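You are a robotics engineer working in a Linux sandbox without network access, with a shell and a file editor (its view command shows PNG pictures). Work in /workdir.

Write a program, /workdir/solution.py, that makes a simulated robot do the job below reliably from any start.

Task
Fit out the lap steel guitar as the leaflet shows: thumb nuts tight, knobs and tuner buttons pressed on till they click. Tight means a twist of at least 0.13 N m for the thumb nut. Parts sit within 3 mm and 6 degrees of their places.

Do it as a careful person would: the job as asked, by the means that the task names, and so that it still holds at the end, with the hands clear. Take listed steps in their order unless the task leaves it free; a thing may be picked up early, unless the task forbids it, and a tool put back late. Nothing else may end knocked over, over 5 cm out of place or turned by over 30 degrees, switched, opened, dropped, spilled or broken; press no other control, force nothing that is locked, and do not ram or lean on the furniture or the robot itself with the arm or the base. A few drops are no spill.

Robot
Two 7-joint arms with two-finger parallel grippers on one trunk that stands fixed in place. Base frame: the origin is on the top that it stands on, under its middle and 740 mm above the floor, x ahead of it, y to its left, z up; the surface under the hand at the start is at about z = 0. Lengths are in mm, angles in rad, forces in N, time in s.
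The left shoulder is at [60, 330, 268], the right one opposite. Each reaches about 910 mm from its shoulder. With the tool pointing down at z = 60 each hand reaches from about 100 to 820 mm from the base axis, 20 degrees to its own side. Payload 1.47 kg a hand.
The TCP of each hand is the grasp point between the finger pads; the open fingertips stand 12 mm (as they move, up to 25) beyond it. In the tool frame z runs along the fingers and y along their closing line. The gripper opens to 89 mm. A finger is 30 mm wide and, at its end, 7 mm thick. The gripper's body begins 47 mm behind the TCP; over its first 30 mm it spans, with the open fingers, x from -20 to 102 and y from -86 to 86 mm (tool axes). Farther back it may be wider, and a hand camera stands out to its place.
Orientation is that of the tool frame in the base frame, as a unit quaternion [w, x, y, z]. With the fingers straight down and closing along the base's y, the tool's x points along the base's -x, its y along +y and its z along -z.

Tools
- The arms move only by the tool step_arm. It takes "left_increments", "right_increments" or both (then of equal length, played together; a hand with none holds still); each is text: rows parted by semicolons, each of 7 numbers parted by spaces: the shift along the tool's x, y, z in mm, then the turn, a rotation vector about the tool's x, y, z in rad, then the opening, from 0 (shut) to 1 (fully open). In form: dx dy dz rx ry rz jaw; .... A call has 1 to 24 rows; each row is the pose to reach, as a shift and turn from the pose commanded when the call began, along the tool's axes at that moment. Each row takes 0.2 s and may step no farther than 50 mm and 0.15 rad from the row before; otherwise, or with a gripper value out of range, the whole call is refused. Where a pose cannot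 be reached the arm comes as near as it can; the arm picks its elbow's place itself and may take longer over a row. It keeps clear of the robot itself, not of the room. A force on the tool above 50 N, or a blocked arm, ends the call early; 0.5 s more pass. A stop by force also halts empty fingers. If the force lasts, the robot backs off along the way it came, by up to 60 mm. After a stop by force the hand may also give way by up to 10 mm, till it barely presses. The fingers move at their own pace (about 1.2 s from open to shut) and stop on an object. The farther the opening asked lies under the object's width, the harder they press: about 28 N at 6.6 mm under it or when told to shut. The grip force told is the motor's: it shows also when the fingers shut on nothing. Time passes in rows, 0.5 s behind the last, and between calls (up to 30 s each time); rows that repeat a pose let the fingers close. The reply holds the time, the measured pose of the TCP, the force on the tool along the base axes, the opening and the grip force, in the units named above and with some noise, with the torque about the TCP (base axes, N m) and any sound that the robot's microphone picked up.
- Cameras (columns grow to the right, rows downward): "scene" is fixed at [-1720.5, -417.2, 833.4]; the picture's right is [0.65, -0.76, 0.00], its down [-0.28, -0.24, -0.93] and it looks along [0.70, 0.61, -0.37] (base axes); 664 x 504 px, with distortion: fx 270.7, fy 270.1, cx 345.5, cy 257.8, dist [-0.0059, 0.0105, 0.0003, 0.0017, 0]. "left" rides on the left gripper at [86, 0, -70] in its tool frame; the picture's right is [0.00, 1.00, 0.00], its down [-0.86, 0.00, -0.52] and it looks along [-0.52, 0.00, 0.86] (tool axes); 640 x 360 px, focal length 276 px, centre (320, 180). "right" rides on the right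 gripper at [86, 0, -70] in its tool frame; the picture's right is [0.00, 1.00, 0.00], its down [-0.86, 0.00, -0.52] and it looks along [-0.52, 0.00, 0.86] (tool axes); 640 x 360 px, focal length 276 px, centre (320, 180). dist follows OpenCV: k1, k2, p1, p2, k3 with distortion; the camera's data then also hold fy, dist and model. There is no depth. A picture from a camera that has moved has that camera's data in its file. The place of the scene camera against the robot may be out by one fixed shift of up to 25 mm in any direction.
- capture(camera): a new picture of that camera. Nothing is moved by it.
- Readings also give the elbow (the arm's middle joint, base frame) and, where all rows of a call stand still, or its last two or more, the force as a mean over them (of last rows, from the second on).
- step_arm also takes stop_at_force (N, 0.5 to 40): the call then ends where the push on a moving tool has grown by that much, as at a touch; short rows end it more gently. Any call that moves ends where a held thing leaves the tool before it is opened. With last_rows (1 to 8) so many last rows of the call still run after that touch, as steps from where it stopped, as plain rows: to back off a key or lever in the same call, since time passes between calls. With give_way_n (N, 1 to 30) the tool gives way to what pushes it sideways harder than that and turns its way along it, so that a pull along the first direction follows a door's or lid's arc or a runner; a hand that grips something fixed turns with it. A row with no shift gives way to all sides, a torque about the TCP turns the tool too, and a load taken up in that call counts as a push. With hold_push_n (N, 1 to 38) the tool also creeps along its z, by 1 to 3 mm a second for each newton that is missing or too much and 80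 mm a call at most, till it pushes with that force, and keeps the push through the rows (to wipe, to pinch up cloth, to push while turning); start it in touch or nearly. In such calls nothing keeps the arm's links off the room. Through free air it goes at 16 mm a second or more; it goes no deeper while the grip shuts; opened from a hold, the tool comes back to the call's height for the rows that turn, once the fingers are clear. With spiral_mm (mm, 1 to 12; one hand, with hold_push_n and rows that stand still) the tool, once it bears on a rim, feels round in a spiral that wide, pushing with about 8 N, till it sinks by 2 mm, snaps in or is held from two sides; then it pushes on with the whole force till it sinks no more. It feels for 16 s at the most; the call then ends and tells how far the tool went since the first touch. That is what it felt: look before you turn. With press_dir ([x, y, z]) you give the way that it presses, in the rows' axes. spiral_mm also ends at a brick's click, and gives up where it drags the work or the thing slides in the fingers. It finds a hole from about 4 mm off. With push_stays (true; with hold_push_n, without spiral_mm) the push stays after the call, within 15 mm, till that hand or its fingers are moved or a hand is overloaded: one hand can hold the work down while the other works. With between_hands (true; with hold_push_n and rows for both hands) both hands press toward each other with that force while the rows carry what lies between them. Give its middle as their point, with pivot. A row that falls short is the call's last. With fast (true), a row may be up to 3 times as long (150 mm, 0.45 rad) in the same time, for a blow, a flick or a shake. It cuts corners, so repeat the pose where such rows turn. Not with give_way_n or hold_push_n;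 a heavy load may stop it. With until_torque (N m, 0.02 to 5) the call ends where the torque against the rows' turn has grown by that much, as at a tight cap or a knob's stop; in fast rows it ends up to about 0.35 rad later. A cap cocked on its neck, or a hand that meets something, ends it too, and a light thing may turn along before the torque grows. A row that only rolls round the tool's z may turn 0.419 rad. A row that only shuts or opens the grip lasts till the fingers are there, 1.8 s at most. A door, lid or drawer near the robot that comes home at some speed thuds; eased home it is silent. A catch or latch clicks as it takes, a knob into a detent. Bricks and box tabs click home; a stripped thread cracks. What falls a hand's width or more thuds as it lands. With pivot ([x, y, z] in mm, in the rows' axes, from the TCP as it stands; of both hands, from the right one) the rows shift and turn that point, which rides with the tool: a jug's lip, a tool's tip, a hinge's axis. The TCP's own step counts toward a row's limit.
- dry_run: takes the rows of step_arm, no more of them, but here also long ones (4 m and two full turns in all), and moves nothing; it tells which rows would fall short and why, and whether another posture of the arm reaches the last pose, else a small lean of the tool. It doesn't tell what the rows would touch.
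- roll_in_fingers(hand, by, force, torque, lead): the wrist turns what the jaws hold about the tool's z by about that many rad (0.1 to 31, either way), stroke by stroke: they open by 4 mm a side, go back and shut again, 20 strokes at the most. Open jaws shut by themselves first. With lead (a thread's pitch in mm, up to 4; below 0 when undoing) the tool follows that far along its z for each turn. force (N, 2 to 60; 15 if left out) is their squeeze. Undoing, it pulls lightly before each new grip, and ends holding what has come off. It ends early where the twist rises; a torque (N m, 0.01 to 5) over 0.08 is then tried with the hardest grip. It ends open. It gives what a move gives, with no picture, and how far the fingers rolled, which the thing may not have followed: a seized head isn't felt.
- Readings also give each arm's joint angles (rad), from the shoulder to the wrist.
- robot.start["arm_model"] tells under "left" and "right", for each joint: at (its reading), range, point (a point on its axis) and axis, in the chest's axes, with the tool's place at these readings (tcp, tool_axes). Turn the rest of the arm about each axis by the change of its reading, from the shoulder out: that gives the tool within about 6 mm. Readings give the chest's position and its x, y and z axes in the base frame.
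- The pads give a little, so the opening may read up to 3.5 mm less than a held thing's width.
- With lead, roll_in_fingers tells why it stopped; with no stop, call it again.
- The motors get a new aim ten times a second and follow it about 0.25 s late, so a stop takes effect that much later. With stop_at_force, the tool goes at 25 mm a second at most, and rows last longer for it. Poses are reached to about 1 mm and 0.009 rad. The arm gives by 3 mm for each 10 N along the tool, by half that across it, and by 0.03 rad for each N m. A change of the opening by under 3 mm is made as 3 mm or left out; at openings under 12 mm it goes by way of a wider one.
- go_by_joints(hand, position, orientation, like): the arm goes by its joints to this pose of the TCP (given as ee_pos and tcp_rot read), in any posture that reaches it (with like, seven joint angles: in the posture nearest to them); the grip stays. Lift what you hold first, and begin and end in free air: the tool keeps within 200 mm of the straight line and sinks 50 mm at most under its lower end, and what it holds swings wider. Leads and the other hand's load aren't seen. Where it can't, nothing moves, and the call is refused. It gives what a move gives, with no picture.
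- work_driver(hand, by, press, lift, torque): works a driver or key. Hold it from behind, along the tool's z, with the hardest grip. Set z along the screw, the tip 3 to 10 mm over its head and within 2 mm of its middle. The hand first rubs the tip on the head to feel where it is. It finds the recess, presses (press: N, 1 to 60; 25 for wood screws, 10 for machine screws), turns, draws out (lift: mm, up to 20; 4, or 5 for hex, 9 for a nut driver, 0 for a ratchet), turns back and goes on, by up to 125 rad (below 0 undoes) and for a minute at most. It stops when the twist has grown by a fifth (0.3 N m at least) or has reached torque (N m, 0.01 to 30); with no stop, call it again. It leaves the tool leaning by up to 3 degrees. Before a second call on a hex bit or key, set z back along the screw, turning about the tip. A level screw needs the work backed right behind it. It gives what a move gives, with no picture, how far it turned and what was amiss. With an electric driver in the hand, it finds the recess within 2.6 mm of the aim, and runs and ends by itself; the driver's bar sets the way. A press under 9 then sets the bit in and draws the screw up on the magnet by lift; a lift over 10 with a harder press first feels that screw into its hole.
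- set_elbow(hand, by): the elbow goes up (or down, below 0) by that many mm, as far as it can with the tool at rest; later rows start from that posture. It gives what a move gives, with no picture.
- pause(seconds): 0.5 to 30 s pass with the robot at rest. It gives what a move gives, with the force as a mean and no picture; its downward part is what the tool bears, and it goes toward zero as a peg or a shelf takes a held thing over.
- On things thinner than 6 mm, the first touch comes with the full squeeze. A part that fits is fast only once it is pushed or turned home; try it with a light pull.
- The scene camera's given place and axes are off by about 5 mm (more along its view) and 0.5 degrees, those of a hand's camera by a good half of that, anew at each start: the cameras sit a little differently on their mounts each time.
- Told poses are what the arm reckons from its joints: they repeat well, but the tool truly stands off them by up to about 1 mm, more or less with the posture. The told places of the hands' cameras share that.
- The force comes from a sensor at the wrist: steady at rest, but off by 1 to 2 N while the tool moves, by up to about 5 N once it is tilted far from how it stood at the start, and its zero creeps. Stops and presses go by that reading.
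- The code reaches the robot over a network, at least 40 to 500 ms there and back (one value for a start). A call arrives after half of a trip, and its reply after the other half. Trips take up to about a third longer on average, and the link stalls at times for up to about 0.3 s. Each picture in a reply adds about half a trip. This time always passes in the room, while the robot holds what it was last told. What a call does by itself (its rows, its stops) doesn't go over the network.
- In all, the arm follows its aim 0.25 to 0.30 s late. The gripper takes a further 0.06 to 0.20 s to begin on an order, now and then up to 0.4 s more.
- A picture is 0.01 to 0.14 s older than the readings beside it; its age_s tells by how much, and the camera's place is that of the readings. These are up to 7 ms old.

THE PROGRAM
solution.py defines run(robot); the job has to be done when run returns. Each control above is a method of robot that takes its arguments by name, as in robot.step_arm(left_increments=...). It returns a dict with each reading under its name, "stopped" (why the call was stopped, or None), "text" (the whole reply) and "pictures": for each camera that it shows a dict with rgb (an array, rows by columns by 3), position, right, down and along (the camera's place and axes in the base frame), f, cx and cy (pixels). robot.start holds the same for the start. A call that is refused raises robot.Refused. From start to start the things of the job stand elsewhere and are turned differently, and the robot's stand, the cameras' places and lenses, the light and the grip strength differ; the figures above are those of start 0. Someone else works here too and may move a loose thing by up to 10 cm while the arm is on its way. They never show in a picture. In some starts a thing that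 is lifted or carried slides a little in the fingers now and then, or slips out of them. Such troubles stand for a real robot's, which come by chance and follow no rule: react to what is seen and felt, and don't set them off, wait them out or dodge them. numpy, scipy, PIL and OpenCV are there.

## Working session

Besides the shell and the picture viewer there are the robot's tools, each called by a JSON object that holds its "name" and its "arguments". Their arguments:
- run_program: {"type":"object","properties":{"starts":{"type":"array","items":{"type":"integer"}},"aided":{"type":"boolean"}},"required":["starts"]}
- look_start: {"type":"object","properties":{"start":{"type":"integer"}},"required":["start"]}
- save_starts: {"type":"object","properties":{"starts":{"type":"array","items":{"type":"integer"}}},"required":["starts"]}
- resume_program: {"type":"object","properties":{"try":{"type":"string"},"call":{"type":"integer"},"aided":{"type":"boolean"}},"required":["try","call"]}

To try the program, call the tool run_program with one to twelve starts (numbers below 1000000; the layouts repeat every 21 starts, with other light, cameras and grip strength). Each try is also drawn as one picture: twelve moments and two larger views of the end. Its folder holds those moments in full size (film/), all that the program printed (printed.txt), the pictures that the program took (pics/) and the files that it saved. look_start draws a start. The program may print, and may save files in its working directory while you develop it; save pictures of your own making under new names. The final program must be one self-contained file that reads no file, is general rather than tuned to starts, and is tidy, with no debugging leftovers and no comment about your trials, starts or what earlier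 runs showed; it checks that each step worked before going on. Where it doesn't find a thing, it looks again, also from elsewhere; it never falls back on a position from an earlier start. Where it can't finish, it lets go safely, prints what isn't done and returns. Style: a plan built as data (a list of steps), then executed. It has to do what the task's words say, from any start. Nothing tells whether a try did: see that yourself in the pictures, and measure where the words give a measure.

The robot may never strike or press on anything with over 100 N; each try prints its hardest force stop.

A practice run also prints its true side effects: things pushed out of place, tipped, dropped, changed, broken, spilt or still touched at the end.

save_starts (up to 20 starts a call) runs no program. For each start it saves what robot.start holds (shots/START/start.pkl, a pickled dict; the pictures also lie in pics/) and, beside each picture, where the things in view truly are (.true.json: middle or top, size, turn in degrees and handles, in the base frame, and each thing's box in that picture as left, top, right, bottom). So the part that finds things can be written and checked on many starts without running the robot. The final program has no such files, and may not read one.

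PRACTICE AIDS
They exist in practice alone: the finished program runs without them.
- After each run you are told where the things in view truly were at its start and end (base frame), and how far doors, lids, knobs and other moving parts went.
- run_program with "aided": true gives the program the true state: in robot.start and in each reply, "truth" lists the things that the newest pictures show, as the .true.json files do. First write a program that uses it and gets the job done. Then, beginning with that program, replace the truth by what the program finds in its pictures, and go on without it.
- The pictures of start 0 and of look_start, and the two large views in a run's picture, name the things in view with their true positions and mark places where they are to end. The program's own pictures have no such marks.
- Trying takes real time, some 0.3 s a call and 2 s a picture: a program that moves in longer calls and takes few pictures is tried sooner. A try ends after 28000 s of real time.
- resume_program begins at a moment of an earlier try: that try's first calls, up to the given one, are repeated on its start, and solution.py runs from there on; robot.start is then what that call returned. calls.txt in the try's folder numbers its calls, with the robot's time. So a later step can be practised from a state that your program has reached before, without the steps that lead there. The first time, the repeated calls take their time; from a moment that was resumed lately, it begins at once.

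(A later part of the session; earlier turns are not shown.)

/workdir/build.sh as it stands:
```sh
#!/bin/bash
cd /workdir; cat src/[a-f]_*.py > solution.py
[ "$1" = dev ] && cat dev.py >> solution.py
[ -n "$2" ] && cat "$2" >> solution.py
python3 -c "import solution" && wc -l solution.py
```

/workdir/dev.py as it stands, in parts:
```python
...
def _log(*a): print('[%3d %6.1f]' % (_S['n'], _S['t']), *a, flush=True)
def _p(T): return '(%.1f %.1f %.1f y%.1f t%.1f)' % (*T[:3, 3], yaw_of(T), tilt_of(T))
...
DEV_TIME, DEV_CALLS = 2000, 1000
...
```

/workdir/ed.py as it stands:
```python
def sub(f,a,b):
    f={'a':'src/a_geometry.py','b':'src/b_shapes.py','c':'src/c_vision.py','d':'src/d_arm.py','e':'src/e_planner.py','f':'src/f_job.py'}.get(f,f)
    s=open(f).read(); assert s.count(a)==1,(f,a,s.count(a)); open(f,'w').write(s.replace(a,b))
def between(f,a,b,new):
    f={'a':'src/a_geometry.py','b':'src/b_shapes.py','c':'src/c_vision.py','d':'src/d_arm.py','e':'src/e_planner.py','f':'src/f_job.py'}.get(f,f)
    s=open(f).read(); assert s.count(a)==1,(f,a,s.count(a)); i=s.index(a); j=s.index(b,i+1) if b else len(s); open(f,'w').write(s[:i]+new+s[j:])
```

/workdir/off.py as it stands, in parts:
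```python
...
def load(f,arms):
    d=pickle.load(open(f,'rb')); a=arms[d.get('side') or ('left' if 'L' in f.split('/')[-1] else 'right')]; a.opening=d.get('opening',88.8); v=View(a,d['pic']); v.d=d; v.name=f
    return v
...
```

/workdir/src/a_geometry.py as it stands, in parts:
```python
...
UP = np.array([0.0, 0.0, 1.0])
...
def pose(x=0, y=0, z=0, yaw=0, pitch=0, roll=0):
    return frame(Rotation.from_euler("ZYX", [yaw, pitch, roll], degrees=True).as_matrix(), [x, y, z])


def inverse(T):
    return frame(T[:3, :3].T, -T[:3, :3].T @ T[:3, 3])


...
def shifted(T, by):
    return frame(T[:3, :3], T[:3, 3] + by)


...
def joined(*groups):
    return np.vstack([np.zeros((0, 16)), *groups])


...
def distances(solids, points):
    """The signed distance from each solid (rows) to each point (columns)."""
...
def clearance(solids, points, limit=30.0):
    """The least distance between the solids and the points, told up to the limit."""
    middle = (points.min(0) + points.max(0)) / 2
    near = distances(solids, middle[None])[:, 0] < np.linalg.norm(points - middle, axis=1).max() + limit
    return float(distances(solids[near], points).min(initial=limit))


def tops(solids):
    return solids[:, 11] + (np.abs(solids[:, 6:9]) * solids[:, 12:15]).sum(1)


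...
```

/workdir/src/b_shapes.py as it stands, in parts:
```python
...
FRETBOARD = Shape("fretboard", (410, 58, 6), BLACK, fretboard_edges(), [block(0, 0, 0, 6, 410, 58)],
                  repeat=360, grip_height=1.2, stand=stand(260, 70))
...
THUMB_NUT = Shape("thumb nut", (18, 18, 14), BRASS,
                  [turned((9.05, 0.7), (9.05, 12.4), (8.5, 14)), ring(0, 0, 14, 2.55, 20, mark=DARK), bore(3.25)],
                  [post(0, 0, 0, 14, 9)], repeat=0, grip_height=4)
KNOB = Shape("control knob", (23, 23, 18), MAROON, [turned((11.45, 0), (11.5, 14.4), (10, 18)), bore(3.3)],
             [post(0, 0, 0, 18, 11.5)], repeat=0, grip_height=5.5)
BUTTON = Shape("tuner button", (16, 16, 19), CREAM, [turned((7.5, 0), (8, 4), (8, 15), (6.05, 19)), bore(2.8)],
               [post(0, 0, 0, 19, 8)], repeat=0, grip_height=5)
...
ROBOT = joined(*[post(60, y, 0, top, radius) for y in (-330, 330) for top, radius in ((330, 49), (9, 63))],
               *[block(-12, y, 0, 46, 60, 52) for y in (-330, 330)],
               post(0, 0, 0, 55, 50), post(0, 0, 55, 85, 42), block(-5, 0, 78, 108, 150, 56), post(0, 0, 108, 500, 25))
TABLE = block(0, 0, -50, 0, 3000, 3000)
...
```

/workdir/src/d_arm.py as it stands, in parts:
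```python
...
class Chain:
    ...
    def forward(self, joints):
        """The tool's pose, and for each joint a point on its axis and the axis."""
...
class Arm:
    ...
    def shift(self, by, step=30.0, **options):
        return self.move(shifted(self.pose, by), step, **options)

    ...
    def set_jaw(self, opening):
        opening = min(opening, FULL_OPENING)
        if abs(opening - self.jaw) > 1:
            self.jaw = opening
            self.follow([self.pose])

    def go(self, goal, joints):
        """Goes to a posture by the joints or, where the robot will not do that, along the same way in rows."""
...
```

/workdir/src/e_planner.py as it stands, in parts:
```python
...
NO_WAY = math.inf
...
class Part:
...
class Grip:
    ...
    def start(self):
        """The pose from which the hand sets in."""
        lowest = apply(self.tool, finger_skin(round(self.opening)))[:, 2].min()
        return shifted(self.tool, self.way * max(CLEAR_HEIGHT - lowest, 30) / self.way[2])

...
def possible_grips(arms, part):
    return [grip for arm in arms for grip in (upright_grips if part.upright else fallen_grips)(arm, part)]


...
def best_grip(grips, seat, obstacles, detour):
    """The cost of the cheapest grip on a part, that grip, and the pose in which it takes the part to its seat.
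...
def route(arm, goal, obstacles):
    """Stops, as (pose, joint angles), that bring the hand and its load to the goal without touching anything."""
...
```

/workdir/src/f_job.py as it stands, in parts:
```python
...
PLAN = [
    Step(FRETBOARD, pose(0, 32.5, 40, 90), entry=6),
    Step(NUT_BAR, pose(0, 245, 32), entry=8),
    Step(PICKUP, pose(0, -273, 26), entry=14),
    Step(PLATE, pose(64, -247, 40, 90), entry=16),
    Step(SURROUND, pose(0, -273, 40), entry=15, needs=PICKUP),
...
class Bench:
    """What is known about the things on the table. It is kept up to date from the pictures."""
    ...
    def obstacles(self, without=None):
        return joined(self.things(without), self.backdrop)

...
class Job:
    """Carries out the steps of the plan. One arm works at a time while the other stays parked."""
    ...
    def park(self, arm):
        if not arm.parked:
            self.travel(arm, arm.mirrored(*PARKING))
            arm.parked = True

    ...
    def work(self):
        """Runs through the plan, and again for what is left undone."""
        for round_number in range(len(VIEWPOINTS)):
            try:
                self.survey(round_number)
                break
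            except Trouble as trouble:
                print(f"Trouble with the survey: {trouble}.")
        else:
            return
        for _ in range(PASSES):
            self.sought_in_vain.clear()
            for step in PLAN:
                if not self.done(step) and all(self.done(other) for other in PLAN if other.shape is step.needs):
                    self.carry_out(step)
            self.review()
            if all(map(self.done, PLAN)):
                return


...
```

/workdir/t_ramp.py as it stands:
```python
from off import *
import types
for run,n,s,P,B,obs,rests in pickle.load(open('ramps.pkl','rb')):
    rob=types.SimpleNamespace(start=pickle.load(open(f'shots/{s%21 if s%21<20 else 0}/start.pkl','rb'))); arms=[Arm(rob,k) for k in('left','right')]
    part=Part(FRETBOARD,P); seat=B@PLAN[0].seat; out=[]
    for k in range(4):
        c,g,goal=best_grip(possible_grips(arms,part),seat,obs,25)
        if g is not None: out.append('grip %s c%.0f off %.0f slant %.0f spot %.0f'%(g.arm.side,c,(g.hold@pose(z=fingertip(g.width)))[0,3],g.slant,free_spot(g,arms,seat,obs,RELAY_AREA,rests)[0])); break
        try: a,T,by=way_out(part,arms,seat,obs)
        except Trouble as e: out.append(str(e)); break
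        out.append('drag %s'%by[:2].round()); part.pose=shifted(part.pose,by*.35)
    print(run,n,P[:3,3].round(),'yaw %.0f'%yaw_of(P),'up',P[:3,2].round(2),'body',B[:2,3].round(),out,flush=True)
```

```bash
cd /workdir; python3 - <<'EOF'
from ed import *
between('e','''    tall, ways = obstacles[tops(obstacles) > middle[2]]''','''        best = NO_WAY, None, None
        for ahead''','''    tall = obstacles[tops(obstacles) > middle[2]]

    def dislike(way):
        """A dragged part lags behind the fingers, so half of the way should do to make room for a grip."""
        there, halfway = points[::3] + 35 * way, Part(part.shape, shifted(part.pose, 18 * way))
        beside = np.minimum(distances(tall, there * [1, 1, 0] + middle[2] * UP).min(0), 30).mean()
        tightest = min(clearance(tall, points + far * way) for far in (6, 20, 35))
        grip_cost = best_grip(possible_grips(arms, halfway), seat, obstacles, 0)[0]
        return min(grip_cost, 250) / 10 - beside - tightest - clearance(ROBOT, there, 120) / 4

    for way in sorted((pose(yaw=yaw)[:3, 0] for yaw in range(0, 360, 30)), key=dislike)[:4]:
''')
EOF
time timeout 550 python3 t_ramp.py | cut -c1-200; cat t_right.py | head -30
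```

```text
028_start12 69 [283.  76.  10.] yaw 93 up [0.3  0.02 0.95] body [372. -45.] ['grip right c71 off 45 slant 0 spot 4']
028_start2 52 [300. 221.   8.] yaw 91 up [0.27 0.   0.96] body [372.  55.] ['drag [-30.  17.]', 'grip left c83 off 38 slant 35 spot 2']
031_start28 50 [246.  48.  22.] yaw 87 up [-0.22  0.08  0.97] body [322.   5.] ['drag [-18. -30.]', 'grip right c75 off -44 slant 0 spot 6']
031_start28 60 [232.  24.  18.] yaw 84 up [0.3  0.02 0.95] body [322.   5.] ['grip right c69 off 1 slant 0 spot 12']
034_start11 52 [298. 106.  22.] yaw 89 up [-0.23  0.08  0.97] body [372.  55.] ['drag [-17.  30.]', 'drag [-17.  30.]', 'grip right c70 off 1 slant 0 spot 5']
034_start11 76 [291. 125.  21.] yaw 88 up [-0.23  0.07  0.97] body [372.  55.] ['grip left c80 off -38 slant 35 spot 2']
034_start16 53 [295.  23.  22.] yaw 89 up [-0.21  0.08  0.97] body [372. -45.] ['drag [-17.  30.]', 'grip right c74 off -44 slant 0 spot 2']
034_start16 72 [278.  26.  11.] yaw 90 up [0.01 0.04 1.  ] body [372. -45.] ['grip right c66 off 0 slant 0 spot 2']
034_start8 52 [296. -13.  24.] yaw 88 up [-0.11  0.1   0.99] body [372. -45.] ['drag [-17.  30.]', 'grip left c73 off -45 slant 0 spot 2']
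034_start8 64 [297.  -9.  23.] yaw 87 up [-0.11  0.1   0.99] body [372. -45.] ['drag [-35.   0.]', 'grip left c69 off -45 slant 0 spot 2']
034_start8 74 [295.  -3.  23.] yaw 87 up [-0.09  0.1   0.99] body [372. -45.] ['drag [-35.   0.]', 'grip left c68 off -45 slant 0 spot 2']
034_start8 98 [266. 127.  10.] yaw 87 up [-0.    0.04  1.  ] body [372. -45.] ['grip right c65 off 0 slant 0 spot 2']
034_start8 167 [380. -15.  44.] yaw 87 up [-0.    0.02  1.  ] body [380.  14.] ['grip right c66 off 0 slant 0 spot 2']
from off import *
import types
SEATS={FRETBOARD:pose(0,32.5,40,90),NUT_BAR:pose(0,245,32),PICKUP:pose(0,-273,26),PLATE:pose(64,-247,40,90),SURROUND:pose(0,-273,40),BRIDGE:pose(0,-337,40),THUMB_NUT:pose(30,-337,52),KNOB:pose(64,-217,45),BUTTON:pose(28,321,49)}
rng=np.random.default_rng(int(sys.argv[1]))
def lying(sh,x,y,z,yaw,roll,pitch=0):
    T=pose(0,0,0,yaw,pitch,roll); P=apply(T,sh.skin); return shifted(T,np.r_[np.array([x,y])-apply(T,sh.middle)[:2],z-P[:,2].min()])
for sh,roll in [(BUTTON,90),(BUTTON,180),(THUMB_NUT,90),(THUMB_NUT,180),(KNOB,90),(KNOB,180),(PICKUP,90),(PICKUP,180),(NUT_BAR,90),(NUT_BAR,180),(BRIDGE,90),(BRIDGE,160),(SURROUND,12),(PLATE,15),(SURROUND,180),(PLATE,180)]*int(sys.argv[2]):
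    s=int(rng.integers(20))
    rob=types.SimpleNamespace(start=pickle.load(open(f'shots/{s}/start.pkl','rb'))); arms=[Arm(rob,k) for k in('left','right')]
    B=CAL[s][0]; parts=[Part(SH[t['name']],truepose(t)) for t in layout(s) if t['name'] in SH]
    fixed=joined(ROBOT,placed(B,joined(BODY.solids,BACKDROP)),placed(B@pose(-42,515,0,8),BYSTANDERS[0].solids),placed(B@pose(-42,-525),BYSTANDERS[1].solids),*[placed(shifted(p.pose,-12*UP),p.shape.stand) for p in parts if p.shape.stand is not None]); t0=time.time()
    order=list(SEATS); me=[p for p in parts if p.shape is sh][0]; parts=[p for p in parts if order.index(p.shape)>=order.index(sh) and p is not me]
    ob=joined(fixed,*[p.solids for p in parts]); seat=B@SEATS[sh]
    for _ in range(100):
        xy=me.pose[:2,3]+(seat[:2,3]-me.pose[:2,3])*rng.uniform()+rng.normal(0,25,2)
        T=lying(sh,*xy,0,rng.uniform(0,360),roll)
        if clearance(ob,apply(T,sh.skin))>1: break
        T=shifted(T,40*UP)
        if 0.5>clearance(ob,apply(T,sh.skin))>-0.5 and clearance(ob,apply(T,sh.middle)[None]*[1,1,0]+[0,0,35])<-3: break
    me.pose=T; out=['%s roll %d at %s gap %.0f:'%(sh.name,roll,T[:3,3].round(),clearance(ob[tops(ob)>T[2,3]+10],apply(T,sh.skin)))]
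    for k in range(5):
        c,g,goal=best_grip(possible_grips(arms,me),seat,ob,12 if sh.round else 25)
        if g is None: out.append('**NONE'); break
        txt='%s%.0f L%d r%d'%(g.arm.side[0],c,180-tilt_of(g.tool),g.relays)
        if goal is not None: out.append(txt+' SEAT'); break
        T=free_spot(g,arms,seat,ob,(100,-400,340,400),[]); out.append(txt+' ->'+('**NOSPOT' if T is None else '(%d,%d,%.1f t%d L%d)'%(*T[:3,3],tilt_of(T),180-tilt_of(T@g.hold))))
        if T is None: break
        me.pose=pose(*T[:2,3],0,yaw_of(T)) if tilt_of(T)<45 else lying(sh,*apply(T,sh.middle)[:2],0,0,0) if 0 else shifted(T,-UP*apply(T,sh.skin)[:,2].min())
    print(s,'%.0fs'%(time.time()-t0),' | '.join(out),flush=True)
real	0m45.173s
user	0m45.146s
sys	0m0.053s
```

```bash
cd /workdir; sed -i 's/T=free_spot(g,arms,seat,ob,(100,-400,340,400),\[\]); out.append(txt+/sc,T=free_spot(g,arms,seat,ob,(100,-400,340,400),[]); out.append(txt+(" DEAD" if sc>=1000 else "")+/' t_right.py; nproc; (timeout 500 python3 t_right.py 3 1 > o1.txt 2>&1 & timeout 500 python3 t_right.py 4 1 > o2.txt 2>&1; wait); cut -c1-220 o1.txt o2.txt
```

```text
2
16 1s tuner button roll 90 at [152. 232.   8.] gap 30: | l56 L35 r1 ->(200,125,9.3 t0 L54) | l0 L0 r0 SEAT
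1 1s tuner button roll 180 at [215. 394.  19.] gap 30: | l102 L35 r2 ->(250,40,20.3 t90 L54) | l56 L35 r1 ->(250,49,9.3 t0 L54) | l0 L0 r0 SEAT
0 1s thumb nut roll 90 at [ 348. -267.   49.] gap 6: | r68 L52 r1 ->(300,-375,7.4 t2 L36) | r0 L0 r0 SEAT
2 2s thumb nut roll 180 at [ 345. -262.   54.] gap 30: | r102 L35 r2 ->(225,-93,19.4 t90 L54) | r58 L35 r1 ->(225,-100,14.3 t0 L54) | r0 L0 r0 SEAT
18 1s control knob roll 90 at [176. -90.  11.] gap 30: | r56 L35 r1 ->(200,-100,10.3 t0 L54) | r0 L0 r0 SEAT
5 2s control knob roll 180 at [376. -91.  58.] gap 30: | r102 L35 r2 ->(250,-66,16.8 t90 L54) | r58 L35 r1 ->(250,-75,10.3 t0 L54) | r0 L0 r0 SEAT
5 1s pickup roll 90 at [ 355. -148.   51.] gap 30: | r69 L35 r1 ->(250,-50,3.3 t0 L55) | r1 L0 r0 SEAT
1 1s pickup roll 180 at [ 356. -170.   69.] gap 30: | r116 L35 r2 ->(250,-10,17.3 t90 L54) | r71 L35 r1 ->(250,-24,3.3 t0 L54) | r1 L0 r0 SEAT
18 2s bone nut bar roll 90 at [130.  97.   4.] gap 25: | l114 L24 r2 ->(116,83,4.0 t90 L24) | r76 L52 r1 ->(200,0,0.1 t2 L36) | l1 L0 r0 SEAT
8 1s bone nut bar roll 180 at [278.  64.  23.] gap 30: | l118 L35 r2 ->(225,-38,24.3 t90 L54) | r73 L35 r1 ->(250,-50,5.3 t0 L54) | l1 L0 r0 SEAT
6 1s bridge roll 90 at [ 303. -284.   53.] gap 30: | r71 L35 r1 ->(250,50,11.3 t0 L54) | r1 L0 r0 SEAT
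15 1s bridge roll 160 at [ 311. -269.   56.] gap 30: | r114 L35 r2 ->(217,-125,14.6 t70 L54) | l70 L24 r1 ->(249,24,10.5 t9 L36) | r1 L0 r0 SEAT
14 0s pickup surround roll 12 at [ 292. -268.   44.] gap 30: | r67 L0 r1 ->(249,-150,4.4 t12 L0) | r1 L0 r0 SEAT
15 0s control plate roll 15 at [ 368. -181.   44.] gap 24: | r67 L0 r1 ->(225,50,3.6 t14 L0) | r1 L0 r0 SEAT
1 10s pickup surround roll 180 at [ 301. -136.   49.] gap 30: | r157 L0 r3 DEAD ->(225,-175,9.0 t180 L0) | r157 L0 r3 DEAD ->(225,-175,9.0 t180 L0) | r157 L0 r3 DEAD ->(225,-175,9.0 t180 L0) | r157 L0 r3 DEAD ->(225,-175
7 6s control plate roll 180 at [ 330. -208.   44.] gap 27: | r158 L0 r3 DEAD ->(225,-75,4.0 t180 L0) | r157 L0 r3 DEAD ->(225,-75,4.0 t180 L0) | r157 L0 r3 DEAD ->(225,-75,4.0 t179 L0) | r157 L0 r3 DEAD ->(225,-75,4.0 t1
14 2s tuner button roll 90 at [312. 240.   8.] gap 9: | l123 L52 r2 ->(209,125,8.0 t89 L52) | l56 L25 r1 ->(198,125,10.7 t10 L54) | l0 L0 r0 SEAT
18 3s tuner button roll 180 at [135. 280.  19.] gap 30: | l125 L35 r2 ->(225,9,20.3 t90 L54) | l59 L35 r1 ->(150,100,9.3 t0 L54) | l0 L0 r0 SEAT
4 1s thumb nut roll 90 at [ 424. -270.   49.] gap 8: | r61 L35 r1 ->(225,-150,14.3 t0 L54) | r0 L0 r0 SEAT
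10 1s thumb nut roll 180 at [ 454. -430.   14.] gap 7: | **NONE
11 1s control knob roll 90 at [ 329. -124.   51.] gap 30: | r56 L25 r1 ->(250,-73,12.3 t10 L54) | r0 L0 r0 SEAT
3 4s control knob roll 180 at [164. -86.  18.] gap 30: | r102 L35 r2 ->(200,41,16.8 t90 L54) | l56 L35 r1 ->(200,-24,10.3 t0 L54) | r0 L0 r0 SEAT
7 4s pickup roll 90 at [ 345. -239.   51.] gap 30: | r76 L35 r1 ->(200,25,3.3 t0 L55) | r1 L0 r0 SEAT
19 1s pickup roll 180 at [ 331. -340.   69.] gap 30: | r115 L35 r2 ->(250,-135,17.3 t90 L54) | r70 L34 r1 ->(250,-150,3.3 t0 L54) | r1 L0 r0 SEAT
9 7s bone nut bar roll 90 at [119.  80.   4.] gap 6: | l121 L52 r2 ->(200,-13,4.0 t90 L52) | r71 L35 r1 ->(125,150,5.3 t0 L54) | l7 L9 r0 SEAT
7 5s bone nut bar roll 180 at [138. 119.  23.] gap 30: | l157 L0 r3 ->(250,125,23.0 t179 L0) | l115 L35 r2 ->(200,11,24.3 t90 L54) | r69 L35 r1 ->(150,125,5.3 t0 L55) | l2 L0 r0 SEAT
1 2s bridge roll 90 at [ 371. -257.   53.] gap 30: | r111 L0 r2 ->(231,-131,13.0 t90 L0) | r73 L35 r1 ->(250,50,11.3 t0 L54) | r1 L0 r0 SEAT
19 2s bridge roll 160 at [ 302. -505.   56.] gap 30: | r157 L0 r3 ->(250,-152,15.9 t160 L0) | r116 L35 r2 ->(250,-142,14.6 t70 L54) | r68 L24 r1 ->(250,-150,11.5 t0 L45) | r1 L0 r0 SEAT
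6 0s pickup surround roll 12 at [ 302. -206.   44.] gap 30: | r67 L0 r1 ->(250,0,4.4 t11 L0) | r1 L0 r0 SEAT
4 0s control plate roll 15 at [ 294. -153.   44.] gap 30: | r66 L0 r1 ->(249,-24,3.6 t14 L0) | r1 L0 r0 SEAT
11 10s pickup surround roll 180 at [ 294. -147.   49.] gap 30: | r157 L0 r3 DEAD ->(225,-125,9.0 t180 L0) | r157 L0 r3 DEAD ->(225,-125,9.0 t180 L0) | r157 L0 r3 DEAD ->(225,-125,9.0 t180 L0) | r157 L0 r3 DEAD ->(225,-12
7 7s control plate roll 180 at [ 306. -220.   44.] gap 30: | r158 L0 r3 DEAD ->(225,-75,4.0 t180 L0) | r157 L0 r3 DEAD ->(225,-75,4.0 t180 L0) | r157 L0 r3 DEAD ->(225,-75,4.0 t180 L0) | r157 L0 r3 DEAD ->(225,-75,4.0 t1
```

```bash
cd /workdir; for r in runs/0*_start*; do [ -f $r/printed.txt ] || continue; grep -q DROP $r/printed.txt && continue; n=$(grep -c "slipped out" $r/printed.txt); c=$(grep -c carry_out $r/printed.txt); [ $c -gt 5 ] && echo "$r steps $c: $(grep "^Trouble" $r/printed.txt | sed -E 's/Trouble with the //; s/ at .* on the body//' | cut -c1-50 | sort | uniq -c | tr '\n' ';' | cut -c1-200)"; done; ./build.sh dev x_slip.py
```

```text
runs/021_start0 steps 10:       5 bridge: the bridge could not be got into a good gr;      1 tuner button: go_by_joints was refused: it found n;
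runs/022_start1 steps 16:       1 fretboard: a move was stopped: stopped (left hand);      3 fretboard: no fretboard was found.;
runs/022_start2 steps 16: 
runs/023_start10 steps 16:       3 control plate: go_by_joints was refused: it found ;      4 pickup surround: there is no room to grip the pick;     16 tuner button: go_by_joints was refused: it found n;
runs/023_start3 steps 16:       2 bridge: go_by_joints was refused: it found no way ;      6 control knob: go_by_joints was refused: it found n;      4 fretboard: go_by_joints was refused: it found no w;      1 tuner button: t
runs/023_start4 steps 16:       1 pickup: the hand was stopped on its way up.;
runs/023_start5 steps 16:       1 control knob: go_by_joints was refused: it found n;      8 thumb nut: go_by_joints was refused: it found no w;
runs/023_start6 steps 16:       8 thumb nut: go_by_joints was refused: it found no w;
runs/023_start7 steps 16:       3 bridge: go_by_joints was refused: it found no way ;     16 tuner button: go_by_joints was refused: it found n;
runs/023_start8 steps 16:       1 tuner button: a pose was out of reach.;      3 tuner button: go_by_joints was refused: it found n;      1 tuner button: there is no clear way for the hand.;
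runs/023_start9 steps 16:       3 pickup surround: go_by_joints was refused: it foun;      2 thumb nut: there is no clear way for the hand.;     16 tuner button: go_by_joints was refused: it found n;
runs/026_start18 steps 16:      18 bridge: the part is out of reach.;      1 tuner button: a pose was out of reach.;      1 tuner button: there is no clear way for the hand.;
runs/026_start19 steps 16: 
runs/029_start18 steps 16:       1 thumb nut: the thumb nut could not be got into a g;      1 tuner button: a pose was out of reach.;      2 tuner button: there is no clear way for the hand.;
runs/029_start7 steps 16:       1 tuner button: a pose was out of reach.;      2 tuner button: the fingers met something on the way;      5 tuner button: there is no clear way for the hand.;
runs/031_start24 steps 16:       2 thumb nut: the fingers did not close on the part.;      8 tuner button: the tuner button could not be got in;      1 tuner button: there is no free spot on the table.;
runs/031_start26 steps 16: 
runs/031_start28 steps 16:       1 fretboard: the part slipped out of the fingers.;
runs/031_start30 steps 16:       1 tuner button: a pose was out of reach.;
runs/032_start32 steps 16: 
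runs/032_start34 steps 16:       1 fretboard: the part slipped out of the fingers.;
runs/032_start36 steps 16: 
runs/032_start45 steps 16:       1 control plate: the part slipped out of the fingers;      1 thumb nut: the part slipped out of the fingers.;
runs/033_start37 steps 16: 
runs/033_start38 steps 16: 
runs/033_start55 steps 16:       1 thumb nut: the part slipped out of the fingers.;
runs/033_start66 steps 16: 
2073 solution.py
```

```bash
cd /workdir; cat > x_slip2.py <<'EOF'

# practice only: lets the fretboard go once during its carry, to exercise the recovery
_todo = {FRETBOARD}; _rng = []
del PLAN[1:]
_missing = Bench.missing
Bench.missing = lambda b, shape: _missing(b, shape) + {THUMB_NUT: 2, KNOB: 2, BUTTON: 6, FRETBOARD: 0}.get(shape, 1)
_bring = Job.bring
def _br(job, arm, goal):
    if not _rng: _rng.append(np.random.default_rng(int(abs(arm.robot.start['left_ee_pos'][0]) * 10) + SALT))
    if arm.load and arm.load.part.shape in _todo:
        shape = arm.load.part.shape; _todo.discard(shape); share = _rng[0].uniform(0.3, 1.4)
        for other in job.arms:
            if other is not arm: job.park(other)
        if share > 1:
            _bring(job, arm, goal); arm.shift([75 * min(1, (share - 1) / 0.3), 0, 0])
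        else:
            stops = route(arm, goal, joined(TABLE, job.bench.obstacles(arm.load.part)))
            path = [q for a, b in zip([arm.joints] + [s[1] for s in stops], [s[1] for s in stops]) for q in np.linspace(a, b, 10)]
            k = min(int(share * len(path)), len(path) - 1)
            for s in stops[:k // 10]: arm.go(*s)
            arm.go(arm.chain.forward(path[k])[0], path[k])
        _log('DROP', shape.name, 'share %.2f' % share, _p(arm.pose @ inverse(arm.load.hold)))
        w = arm.load.width; arm.set_jaw(w + 6)
        arm.set_jaw(0)
        _log('not noticed', arm.opening)
    return _bring(job, arm, goal)
Job.bring = _br
PASSES = 1; SALT = 3; DEV_TIME, DEV_CALLS = 800, 400
EOF
./build.sh dev x_slip2.py
```

```text
2070 solution.py
```

{"name": "run_program", "arguments": {"starts": [8,11,16,28,2,12,3,13], "aided": true}}

```text
start 8: the program ran to its end; ended at 236 s after 109 calls; force stops 0; side effects: none; picture: runs/035_start8/film.png
truly, at the start (base frame, mm): fretboard middle [260.0, 135.0, 15.0], turned -90.0 degrees; bone nut bar middle [188.0, -17.0, 12.0], turned 16.0 degrees; pickup middle [258.0, -130.0, 15.0], turned 0.0 degrees; pickup surround middle [214.0, -237.0, 5.0], turned 0.0 degrees; control plate middle [89.0, -133.0, 14.0], turned -68.0 degrees; bridge middle [230.0, -400.0, 9.0], turned 11.0 degrees; leaflet middle [595.0, -1.0, 133.0], turned -87.0 degrees; lap steel body middle [372.0, -45.0, 30.0], turned -90.0 degrees; tin of wax middle [330.0, -570.0, 16.0], turned -90.0 degrees
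truly, at the end (base frame, mm): fretboard middle [372.0, -12.0, 43.0], turned -90.0 degrees; bone nut bar middle [188.0, -17.0, 12.0], turned 16.0 degrees; pickup middle [256.0, -130.0, 15.0], turned 0.0 degrees; pickup surround middle [214.0, -237.0, 5.0], turned 0.0 degrees; control plate middle [89.0, -133.0, 14.0], turned -68.0 degrees; bridge middle [230.0, -400.0, 9.0], turned 11.0 degrees; thumb nut middle [183.0, -337.0, 7.0], turned -78.0 degrees; thumb nut middle [299.0, -486.0, 7.0], turned -89.0 degrees; control knob middle [167.0, -110.0, 9.0], turned -105.0 degrees; control knob middle [181.0, -154.0, 9.0], turned -68.0 degrees; tuner button middle [61.0, 194.0, 10.0], turned -89.0 degrees; tuner button middle [106.0, 191.0, 10.0], turned -114.0 degrees; tuner button middle [96.0, 142.0, 10.0], turned -83.0 degrees; tuner button middle [149.0, 124.0, 10.0], turned -84.0 degrees; tuner button middle [136.0, 30.0, 10.0], turned -50.0 degrees; tuner button middle [191.0, 103.0, 10.0], turned -96.0 degrees
--------------------------------------------------------------------------------------------------------------------------------------------------------------------------------------------------------------------------------------------------------------------------------------------------------------------------------------------------------------------------------------------------------------------------------------------------------------------------------------------------------------------------------------------------------------------------------------------------------------------------------------------------------------------------------------------------------------------------------------------------------------------------------------------------------------------------------------------------------------------------------------------------------------------------------------------------------------------------------------------------------------------------------------------------------------------------------------------------------------------------------------------------------------------------------------------------------------------------------------------------------------------------------------------------------------------------------------------------------------------------------------------------------------------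--------------------------------------------------------------------------------------------------------------------------------------------------------------------------------------------------------------------------------------------------------------------------------------------------------------------------------------------------------------------------------------------------------------------------------------------------------------------------------------------------------------------------------------------------------------------------------------------------------------------------------------------------------------------------------------------------------------------------------------------------------------------------------------------------------------------------------------------------------------------------------------------------------------------------------------------------------------------------------------------------------------------------------------------------------------------------------------------------------------------------------------------------
[109  235.5] end; real 325 s

start 11: the program ran to its end; ended at 430 s after 182 calls; force stops 0; side effects: none; picture: runs/035_start11/film.png
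truly, at the start (base frame, mm): fretboard middle [260.0, 235.0, 15.0], turned -90.0 degrees; bone nut bar middle [140.0, -30.0, 12.0], turned 10.0 degrees; pickup middle [231.0, -36.0, 15.0], turned 6.0 degrees; pickup surround middle [250.0, -139.0, 5.0], turned -1.0 degrees; control plate middle [163.0, -157.0, 14.0], turned -74.0 degrees; lap steel body middle [372.0, 55.0, 30.0], turned -90.0 degrees; leaflet middle [600.0, 64.0, 133.0], turned -88.0 degrees; tin of wax middle [330.0, -470.0, 16.0], turned -90.0 degrees; packet of strings middle [330.0, 570.0, 9.0], turned -82.0 degrees
truly, at the end (base frame, mm): fretboard middle [372.0, 88.0, 43.0], turned -90.0 degrees; bone nut bar middle [140.0, -30.0, 12.0], turned 10.0 degrees; pickup middle [231.0, -36.0, 15.0], turned 6.0 degrees; pickup surround middle [250.0, -139.0, 5.0], turned -1.0 degrees; control plate middle [163.0, -157.0, 14.0], turned -74.0 degrees; bridge middle [245.0, -280.0, 9.0], turned 9.0 degrees; thumb nut middle [268.0, -376.0, 7.0], turned -104.0 degrees; control knob middle [184.0, -11.0, 9.0], turned -118.0 degrees; control knob middle [183.0, -66.0, 9.0], turned -88.0 degrees; tuner button middle [114.0, 259.0, 10.0], turned -116.0 degrees; tuner button middle [54.0, 227.0, 10.0], turned -123.0 degrees; tuner button middle [97.0, 175.0, 10.0], turned -62.0 degrees; tuner button middle [108.0, 131.0, 10.0], turned -55.0 degrees; tuner button middle [186.0, 102.0, 10.0], turned -117.0 degrees; tuner button middle [148.0, 121.0, 10.0], turned -83.0 degrees; packet of strings middle [330.0, 570.0, 9.0], turned -82.0 degrees
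------------------------------------------------------------------------------------------------------------------------------------------------------------------------------------------------------------------------------------------------------------------------------------------------------------------------------------------------------------------------------------------------------------------------------------------------------------------------------------------------------------------------------------------------------------------------------------------------------------------------------------------------------------------------------------------------------------------------------------------------------------------------------------------------------------------------------------------------------------------------------------------------------------------------------------------------------------------------------------------------------------------------------------------------------------------------------------------------------------------------------------------------------------------------------------------------------------------------------------------------------------------------------------------------------------------------------------------------------------------------------------------------------------------------------------------------------------------------------------------------------------------------------------------------------------------------------------------------------------------------------------------------------------------------------------------------------------------------------------------------------------------------------------------------------------------------------------------------------------------------------------------------------------------------------------------------------------------------------------------------------------------------------------------------------------------------------------------------------------------------------------------------------------------------------------------------------------------------------------------------------------------------------------------------------------------------------------------------------------------------------------------------------------------------------------------------------------------------------------------------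----------------------------------------------------------------------
[182  430.0] end; real 490 s

start 16: the program ran to its end; ended at 322 s after 150 calls; force stops 0; side effects: none; picture: runs/035_start16/film.png
truly, at the start (base frame, mm): fretboard middle [260.0, 135.0, 15.0], turned -90.0 degrees; bone nut bar middle [150.0, -58.0, 12.0], turned 0.0 degrees; pickup middle [248.0, -147.0, 15.0], turned -11.0 degrees; pickup surround middle [214.0, -272.0, 5.0], turned -5.0 degrees; control plate middle [108.0, -224.0, 14.0], turned -97.0 degrees; bridge middle [248.0, -401.0, 9.0], turned 9.0 degrees; thumb nut middle [193.0, -348.0, 7.0], turned -103.0 degrees; control knob middle [195.0, -91.0, 9.0], turned -84.0 degrees; control knob middle [189.0, -150.0, 9.0], turned -71.0 degrees; tuner button middle [68.0, 227.0, 10.0], turned -70.0 degrees; tuner button middle [78.0, 166.0, 10.0], turned -72.0 degrees; tuner button middle [99.0, 69.0, 10.0], turned -84.0 degrees; tuner button middle [150.0, 1.0, 10.0], turned -109.0 degrees; tuner button middle [109.0, 33.0, 10.0], turned -57.0 degrees; tuner button middle [154.0, 82.0, 10.0], turned -99.0 degrees; leaflet middle [601.0, -71.0, 133.0], turned -86.0 degrees
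truly, at the end (base frame, mm): fretboard middle [372.0, -12.0, 43.0], turned -90.0 degrees; bone nut bar middle [150.0, -58.0, 12.0], turned 0.0 degrees; pickup middle [231.0, -146.0, 15.0], turned -1.0 degrees; pickup surround middle [214.0, -272.0, 5.0], turned -5.0 degrees; control plate middle [108.0, -223.0, 14.0], turned -97.0 degrees; bridge middle [248.0, -401.0, 9.0], turned 9.0 degrees; thumb nut middle [193.0, -348.0, 7.0], turned -103.0 degrees; thumb nut middle [139.0, -378.0, 7.0], turned -119.0 degrees; control knob middle [195.0, -91.0, 9.0], turned -84.0 degrees; control knob middle [189.0, -150.0, 9.0], turned -71.0 degrees; tuner button middle [68.0, 227.0, 10.0], turned -70.0 degrees; tuner button middle [78.0, 166.0, 10.0], turned -72.0 degrees; tuner button middle [99.0, 69.0, 10.0], turned -84.0 degrees; tuner button middle [150.0, 1.0, 10.0], turned -109.0 degrees; tuner button middle [109.0, 33.0, 10.0], turned -57.0 degrees; tuner button middle [154.0, 82.0, 10.0], turned -99.0 degrees
------------------------------------------------------------------------------------------------------------------------------------------------------------------------------------------------------------------------------------------------------------------------------------------------------------------------------------------------------------------------------------------------------------------------------------------------------------------------------------------------------------------------------------------------------------------------------------------------------------------------------------------------------------------------------------------------------------------------------------------------------------------------------------------------------------------------------------------------------------------------------------------------------------------------------------------------------------------------------------------------------------------------------------------------------------------------------------------------------------------------------------------------------------------------------------------------------------------------------------------------------------------------------------------------------------------------------------------------------------------------------------------------------------------------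----------------------------------------------------------------------------------------------------------------------------------------------------------------------------------------------------------------------------------------------------------------------------------------------------------------------------------------------------------------------------------------------------------------------------------------------------------------------------------------------------------------------------------------------------------------------------------------------------------------------------------------------------------------------------------------------------------------------------------------------------------------------------------------------------------------------------------------------------------------------------------------------------------------------------------------------------------------------------------------------------------------------------------------------------------------------------------------------------------------------------------------------
[150  321.8] end; real 442 s

start 28: the program ran to its end; ended at 183 s after 87 calls; force stops 0; side effects: none; picture: runs/035_start28/film.png
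truly, at the start (base frame, mm): fretboard middle [210.0, 185.0, 15.0], turned -90.0 degrees; pickup middle [198.0, -71.0, 15.0], turned 5.0 degrees; pickup surround middle [171.0, -185.0, 5.0], turned 4.0 degrees; control plate middle [72.0, -141.0, 14.0], turned -80.0 degrees; leaflet middle [528.0, 37.0, 133.0], turned -92.0 degrees; lap steel body middle [322.0, 5.0, 30.0], turned -90.0 degrees
truly, at the end (base frame, mm): fretboard middle [322.0, 38.0, 43.0], turned -90.0 degrees; bone nut bar middle [90.0, -3.0, 12.0], turned 24.0 degrees; pickup middle [197.0, -71.0, 15.0], turned 4.0 degrees; pickup surround middle [171.0, -185.0, 5.0], turned 4.0 degrees; control plate middle [72.0, -141.0, 14.0], turned -80.0 degrees; bridge middle [184.0, -317.0, 9.0], turned -6.0 degrees; thumb nut middle [110.0, -232.0, 7.0], turned -109.0 degrees; thumb nut middle [173.0, -417.0, 7.0], turned -60.0 degrees; control knob middle [150.0, -40.0, 9.0], turned -86.0 degrees; control knob middle [149.0, -104.0, 9.0], turned -98.0 degrees; tuner button middle [69.0, 225.0, 10.0], turned -109.0 degrees; tuner button middle [35.0, 217.0, 10.0], turned -94.0 degrees; tuner button middle [26.0, 179.0, 10.0], turned -67.0 degrees; tuner button middle [123.0, 206.0, 10.0], turned -77.0 degrees; tuner button middle [46.0, 88.0, 10.0], turned -56.0 degrees; tuner button middle [122.0, 77.0, 10.0], turned -56.0 degrees
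------------------------------------------------------------------------------------------------------------------------------------------------------------------------------------------------------------------------------------------------------------------------------------------------------------------------------------------------------------------------------------------------------------------------------------------------------------------------------------------------------------------------------------------------------------------------------------------------------------------------------------------------------------------------------------------------------------------------------------------------------------------------------------------------------------------------------------------------------------------------------------------------------------------------------------------------------------------------------------------------------------------------------------------------------------------------------------------------------------------------------------------------------------------------------------------------------------------------------------------------------------------------------------------------------------------------------------------------------------------------------------------------------------------------------------------------------------------------------------------------------------------------------------------------------------------------------------------------------------------------------------------------------------------------------------------------------------------------------------------------------------------------------------------------------------------------------------------------------------------------------------------------------------------------------------------------------------------------------------------------------------------------------------------------------------------------------------------------------------------------------------------------------------------------------------------------------------------------------------------------------------------------------------------------------------------------------------------------------------------------------------------------------------------------------------------------------------------------------------------------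----------------------------------------------------------------------
[ 87  182.8] end; real 305 s

start 2: the program ran to its end; ended at 254 s after 113 calls; force stops 0; side effects: none; picture: runs/035_start2/film.png
truly, at the start (base frame, mm): fretboard middle [260.0, 235.0, 15.0], turned -90.0 degrees; bone nut bar middle [135.0, 10.0, 12.0], turned -9.0 degrees; pickup middle [229.0, -23.0, 15.0], turned -6.0 degrees; pickup surround middle [236.0, -124.0, 5.0], turned 6.0 degrees; control plate middle [151.0, -168.0, 14.0], turned -107.0 degrees; bridge middle [230.0, -289.0, 9.0], turned -9.0 degrees; control knob middle [159.0, 73.0, 9.0], turned -73.0 degrees; control knob middle [149.0, -62.0, 9.0], turned -76.0 degrees; lap steel body middle [372.0, 55.0, 30.0], turned -90.0 degrees; leaflet middle [582.0, 50.0, 133.0], turned -87.0 degrees; tin of wax middle [330.0, -470.0, 16.0], turned -90.0 degrees
truly, at the end (base frame, mm): fretboard middle [372.0, 88.0, 43.0], turned -90.0 degrees; bone nut bar middle [135.0, 10.0, 12.0], turned -9.0 degrees; pickup middle [229.0, -23.0, 15.0], turned -6.0 degrees; pickup surround middle [236.0, -124.0, 5.0], turned 6.0 degrees; control plate middle [151.0, -168.0, 14.0], turned -107.0 degrees; bridge middle [230.0, -289.0, 9.0], turned -9.0 degrees; thumb nut middle [232.0, -220.0, 7.0], turned -91.0 degrees; thumb nut middle [160.0, -320.0, 7.0], turned -57.0 degrees; control knob middle [159.0, 73.0, 9.0], turned -73.0 degrees; control knob middle [149.0, -62.0, 9.0], turned -76.0 degrees; tuner button middle [194.0, 436.0, 10.0], turned -100.0 degrees; tuner button middle [171.0, 375.0, 10.0], turned -50.0 degrees; tuner button middle [56.0, 223.0, 10.0], turned -92.0 degrees; tuner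 button middle [75.0, 163.0, 10.0], turned -86.0 degrees; tuner button middle [126.0, 152.0, 10.0], turned -90.0 degrees; tuner button middle [110.0, 81.0, 10.0], turned -52.0 degrees
--------------------------------------------------------------------------------------------------------------------------------------------------------------------------------------------------------------------------------------------------------------------------------------------------------------------------------------------------------------------------------------------------------------------------------------------------------------------------------------------------------------------------------------------------------------------------------------------------------------------------------------------------------------------------------------------------------------------------------------------------------------------------------------------------------------------------------------------------------------------------------------------------------------------------------------------------------------------------------------------------------------------------------------------------------------------------------------------------------------------------------------------------------------------------------------------------------------------------------------------------------------------------------------------------------------------------------------------------------------------------------------------------------------------------------------------------------------------------------------------------------------------------------------------------------------------------------------------------------------------------------------------------------------------------------------------------------------------------------------------------------------------------------------------------------------------------------------------------------------------------------------------------------------------------------------------------------------------------------------------------------------------------------------------------------------------------------------------------------------------------------------------------------------------------------------------------------------------------------------------------------------------------------------------------------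--------------------------------------------------------------------------------------------------------------------------------------------------------------------------------------------------------------------------------------------------------------
[113  253.7] end; real 357 s

start 12: the program ran to its end; ended at 285 s after 121 calls; force stops 0; side effects: none; picture: runs/035_start12/film.png
truly, at the start (base frame, mm): fretboard middle [260.0, 135.0, 15.0], turned -90.0 degrees; pickup middle [251.0, -124.0, 15.0], turned 10.0 degrees; pickup surround middle [215.0, -265.0, 5.0], turned -18.0 degrees; bridge middle [233.0, -391.0, 9.0], turned -4.0 degrees; thumb nut middle [248.0, -464.0, 7.0], turned -116.0 degrees; lap steel body middle [372.0, -45.0, 30.0], turned -90.0 degrees; leaflet middle [592.0, 12.0, 133.0], turned -97.0 degrees; tin of wax middle [330.0, -570.0, 16.0], turned -90.0 degrees; long batten rest middle [260.0, 135.0, 6.0], turned -90.0 degrees
truly, at the end (base frame, mm): fretboard middle [372.0, -12.0, 43.0], turned -90.0 degrees; bone nut bar middle [191.0, -39.0, 12.0], turned 17.0 degrees; pickup middle [247.0, -123.0, 15.0], turned 11.0 degrees; pickup surround middle [215.0, -265.0, 5.0], turned -18.0 degrees; control plate middle [139.0, -250.0, 14.0], turned -86.0 degrees; bridge middle [233.0, -391.0, 9.0], turned -4.0 degrees; thumb nut middle [188.0, -362.0, 7.0], turned -82.0 degrees; thumb nut middle [248.0, -464.0, 7.0], turned -116.0 degrees; control knob middle [165.0, -116.0, 9.0], turned -97.0 degrees; control knob middle [135.0, -166.0, 9.0], turned -86.0 degrees; tuner button middle [144.0, 244.0, 10.0], turned -92.0 degrees; tuner button middle [87.0, 173.0, 10.0], turned -105.0 degrees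; tuner button middle [61.0, 135.0, 10.0], turned -101.0 degrees; tuner button middle [110.0, 23.0, 10.0], turned -86.0 degrees; tuner button middle [199.0, 132.0, 10.0], turned -64.0 degrees; tuner button middle [108.0, -39.0, 10.0], turned -75.0 degrees
--------------------------------------------------------------------------------------------------------------------------------------------------------------------------------------------------------------------------------------------------------------------------------------------------------------------------------------------------------------------------------------------------------------------------------------------------------------------------------------------------------------------------------------------------------------------------------------------------------------------------------------------------------------------------------------------------------------------------------------------------------------------------------------------------------------------------------------------------------------------------------------------------------------------------------------------------------------------------------------------------------------------------------------------------------------------------------------------------------------------------------------------------------------------------------------------------------------------------------------------------------------------------------------------------------------------------------------------------------------------------------------------------------------------------------------------------------------------------------------------------------------------------------------------------------------------------------------------------------------------------------------------------------------------------------------------------------------------------------------------------------------------------------------------------------------------------------------------------------------------------------------------------------------------------------------------------------------------------------------------------------------------------------------------------------------------------------------------------------------------------------------------------------------------------------------------------------------------------------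--------------------------------------------------------------------------------------------------------------------------------------------------------------------------------------------------------------------------------------------------------------------------------------------------------------------------------------
[121  284.6] end; real 398 s

start 3: the program ran to its end; ended at 175 s after 91 calls; force stops 0; side effects: none; picture: runs/035_start3/film.png
truly, at the start (base frame, mm): fretboard middle [210.0, 285.0, 15.0], turned -90.0 degrees; bone nut bar middle [127.0, 116.0, 12.0], turned 21.0 degrees; pickup middle [188.0, 11.0, 15.0], turned 7.0 degrees; pickup surround middle [184.0, -96.0, 5.0], turned 8.0 degrees; control plate middle [90.0, -118.0, 14.0], turned -79.0 degrees; bridge middle [199.0, -252.0, 9.0], turned 9.0 degrees; lap steel body middle [322.0, 105.0, 30.0], turned -90.0 degrees; leaflet middle [525.0, 242.0, 133.0], turned -92.0 degrees; packet of strings middle [280.0, 620.0, 9.0], turned -82.0 degrees
truly, at the end (base frame, mm): fretboard middle [322.0, 138.0, 43.0], turned -90.0 degrees; bone nut bar middle [127.0, 116.0, 12.0], turned 21.0 degrees; pickup middle [188.0, 11.0, 15.0], turned 7.0 degrees; pickup surround middle [184.0, -96.0, 5.0], turned 8.0 degrees; control plate middle [90.0, -118.0, 14.0], turned -79.0 degrees; bridge middle [199.0, -252.0, 9.0], turned 9.0 degrees; thumb nut middle [196.0, -172.0, 7.0], turned -119.0 degrees; thumb nut middle [49.0, -242.0, 7.0], turned -83.0 degrees; control knob middle [87.0, 11.0, 9.0], turned -91.0 degrees; control knob middle [87.0, -29.0, 9.0], turned -99.0 degrees; tuner button middle [127.0, 446.0, 10.0], turned -84.0 degrees; tuner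 button middle [38.0, 229.0, 10.0], turned -69.0 degrees; tuner button middle [100.0, 201.0, 10.0], turned -94.0 degrees; tuner button middle [67.0, 158.0, 10.0], turned -86.0 degrees; tuner button middle [65.0, 94.0, 10.0], turned -106.0 degrees; packet of strings middle [280.0, 620.0, 9.0], turned -82.0 degrees
---------------------------------------------------------------------------------------------------------------------------------------------------------------------------------------------------------------------------------------------------------------------------------------------------------------------------------------------------------------------------------------------------------------------------------------------------------------------------------------------------------------------------------------------------------------------------------------------------------------------------------------------------------------------------------------------------------------------------------------------------------------------------------------------------------------------------------------------------------------------------------------------------------------------------------------------------------------------------------------------------------------------------------------------------------------------------------------------------------------------------------------------------------------------------------------------------------------------------------------------------------------------------------------------------------------------------------------------------------------------------------------------------------------------------------------------------------------------------------------------------------------------------------------------------------------------------------------------------------------------------------------------------------------------------------------------------------------------------------------------------------------------------------------------------------------------------------------------------------------------------------------------------------------------------------------------------------------------------------------------------------------------------------------------------------------------------------------------------------------------------------------------------------------------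-------------------------------------------------------------------------------------------------------------------------------------------------------------------------------------------------------------------------------------------------------------------------------------------------------------------------------------------------------------------------------------------------
[ 91  175.1] end; real 288 s

start 13: the program ran to its end; ended at 263 s after 122 calls; force stops 0; side effects: none; picture: runs/035_start13/film.png
truly, at the start (base frame, mm): fretboard middle [260.0, 135.0, 15.0], turned -90.0 degrees; bone nut bar middle [169.0, -31.0, 12.0], turned 7.0 degrees; pickup middle [230.0, -124.0, 15.0], turned 18.0 degrees; control plate middle [108.0, -134.0, 14.0], turned -74.0 degrees; bridge middle [248.0, -415.0, 9.0], turned 5.0 degrees; leaflet middle [585.0, -35.0, 133.0], turned -92.0 degrees; tin of wax middle [330.0, -570.0, 16.0], turned -90.0 degrees; long batten rest middle [260.0, 135.0, 6.0], turned -90.0 degrees; lap steel body middle [372.0, -45.0, 30.0], turned -90.0 degrees
truly, at the end (base frame, mm): fretboard middle [372.0, -12.0, 43.0], turned -90.0 degrees; bone nut bar middle [169.0, -31.0, 12.0], turned 7.0 degrees; pickup middle [226.0, -123.0, 15.0], turned 13.0 degrees; pickup surround middle [226.0, -297.0, 5.0], turned 9.0 degrees; control plate middle [108.0, -134.0, 14.0], turned -74.0 degrees; bridge middle [248.0, -415.0, 9.0], turned 5.0 degrees; thumb nut middle [155.0, -224.0, 7.0], turned -120.0 degrees; thumb nut middle [170.0, -329.0, 7.0], turned -118.0 degrees; control knob middle [176.0, -111.0, 9.0], turned -92.0 degrees; control knob middle [204.0, -191.0, 9.0], turned -94.0 degrees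; tuner button middle [61.0, 193.0, 10.0], turned -74.0 degrees; tuner button middle [186.0, 265.0, 10.0], turned -54.0 degrees; tuner button middle [139.0, 169.0, 10.0], turned -113.0 degrees; tuner button middle [198.0, 184.0, 10.0], turned -56.0 degrees; tuner button middle [128.0, 72.0, 10.0], turned -71.0 degrees; tuner button middle [178.0, 29.0, 10.0], turned -78.0 degrees
-------------------------------------------------------------------------------------------------------------------------------------------------------------------------------------------------------------------------------------------------------------------------------------------------------------------------------------------------------------------------------------------------------------------------------------------------------------------------------------------------------------------------------------------------------------------------------------------------------------------------------------------------------------------------------------------------------------------------------------------------------------------------------------------------------------------------------------------------------------------------------------------------------------------------------------------------------------------------------------------------------------------------------------------------------------------------------------------------------------------------------------------------------------------------------------------------------------------------------------------------------------------------------------------------------------------------------------------------------------------------------------------------------------------------------------------------------------------------------------------------------------------------------------------------------------------------------------------------------------------------------------------------------------------------------------------------------------------------------------------------------------------------------------------------------------------------------------------------------------------------------------------------------------------------------------------------------------------------------------------------------------------------------------------------------------------------------------------------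---------------------------------------------------------------------------------------------------------------------------------------------------------------------------------------------------------------------------------------------------------------------------------------------------------------------------------------------------------------------------------------------------------------------------------------------------------------------
[122  263.0] end; real 354 s
```

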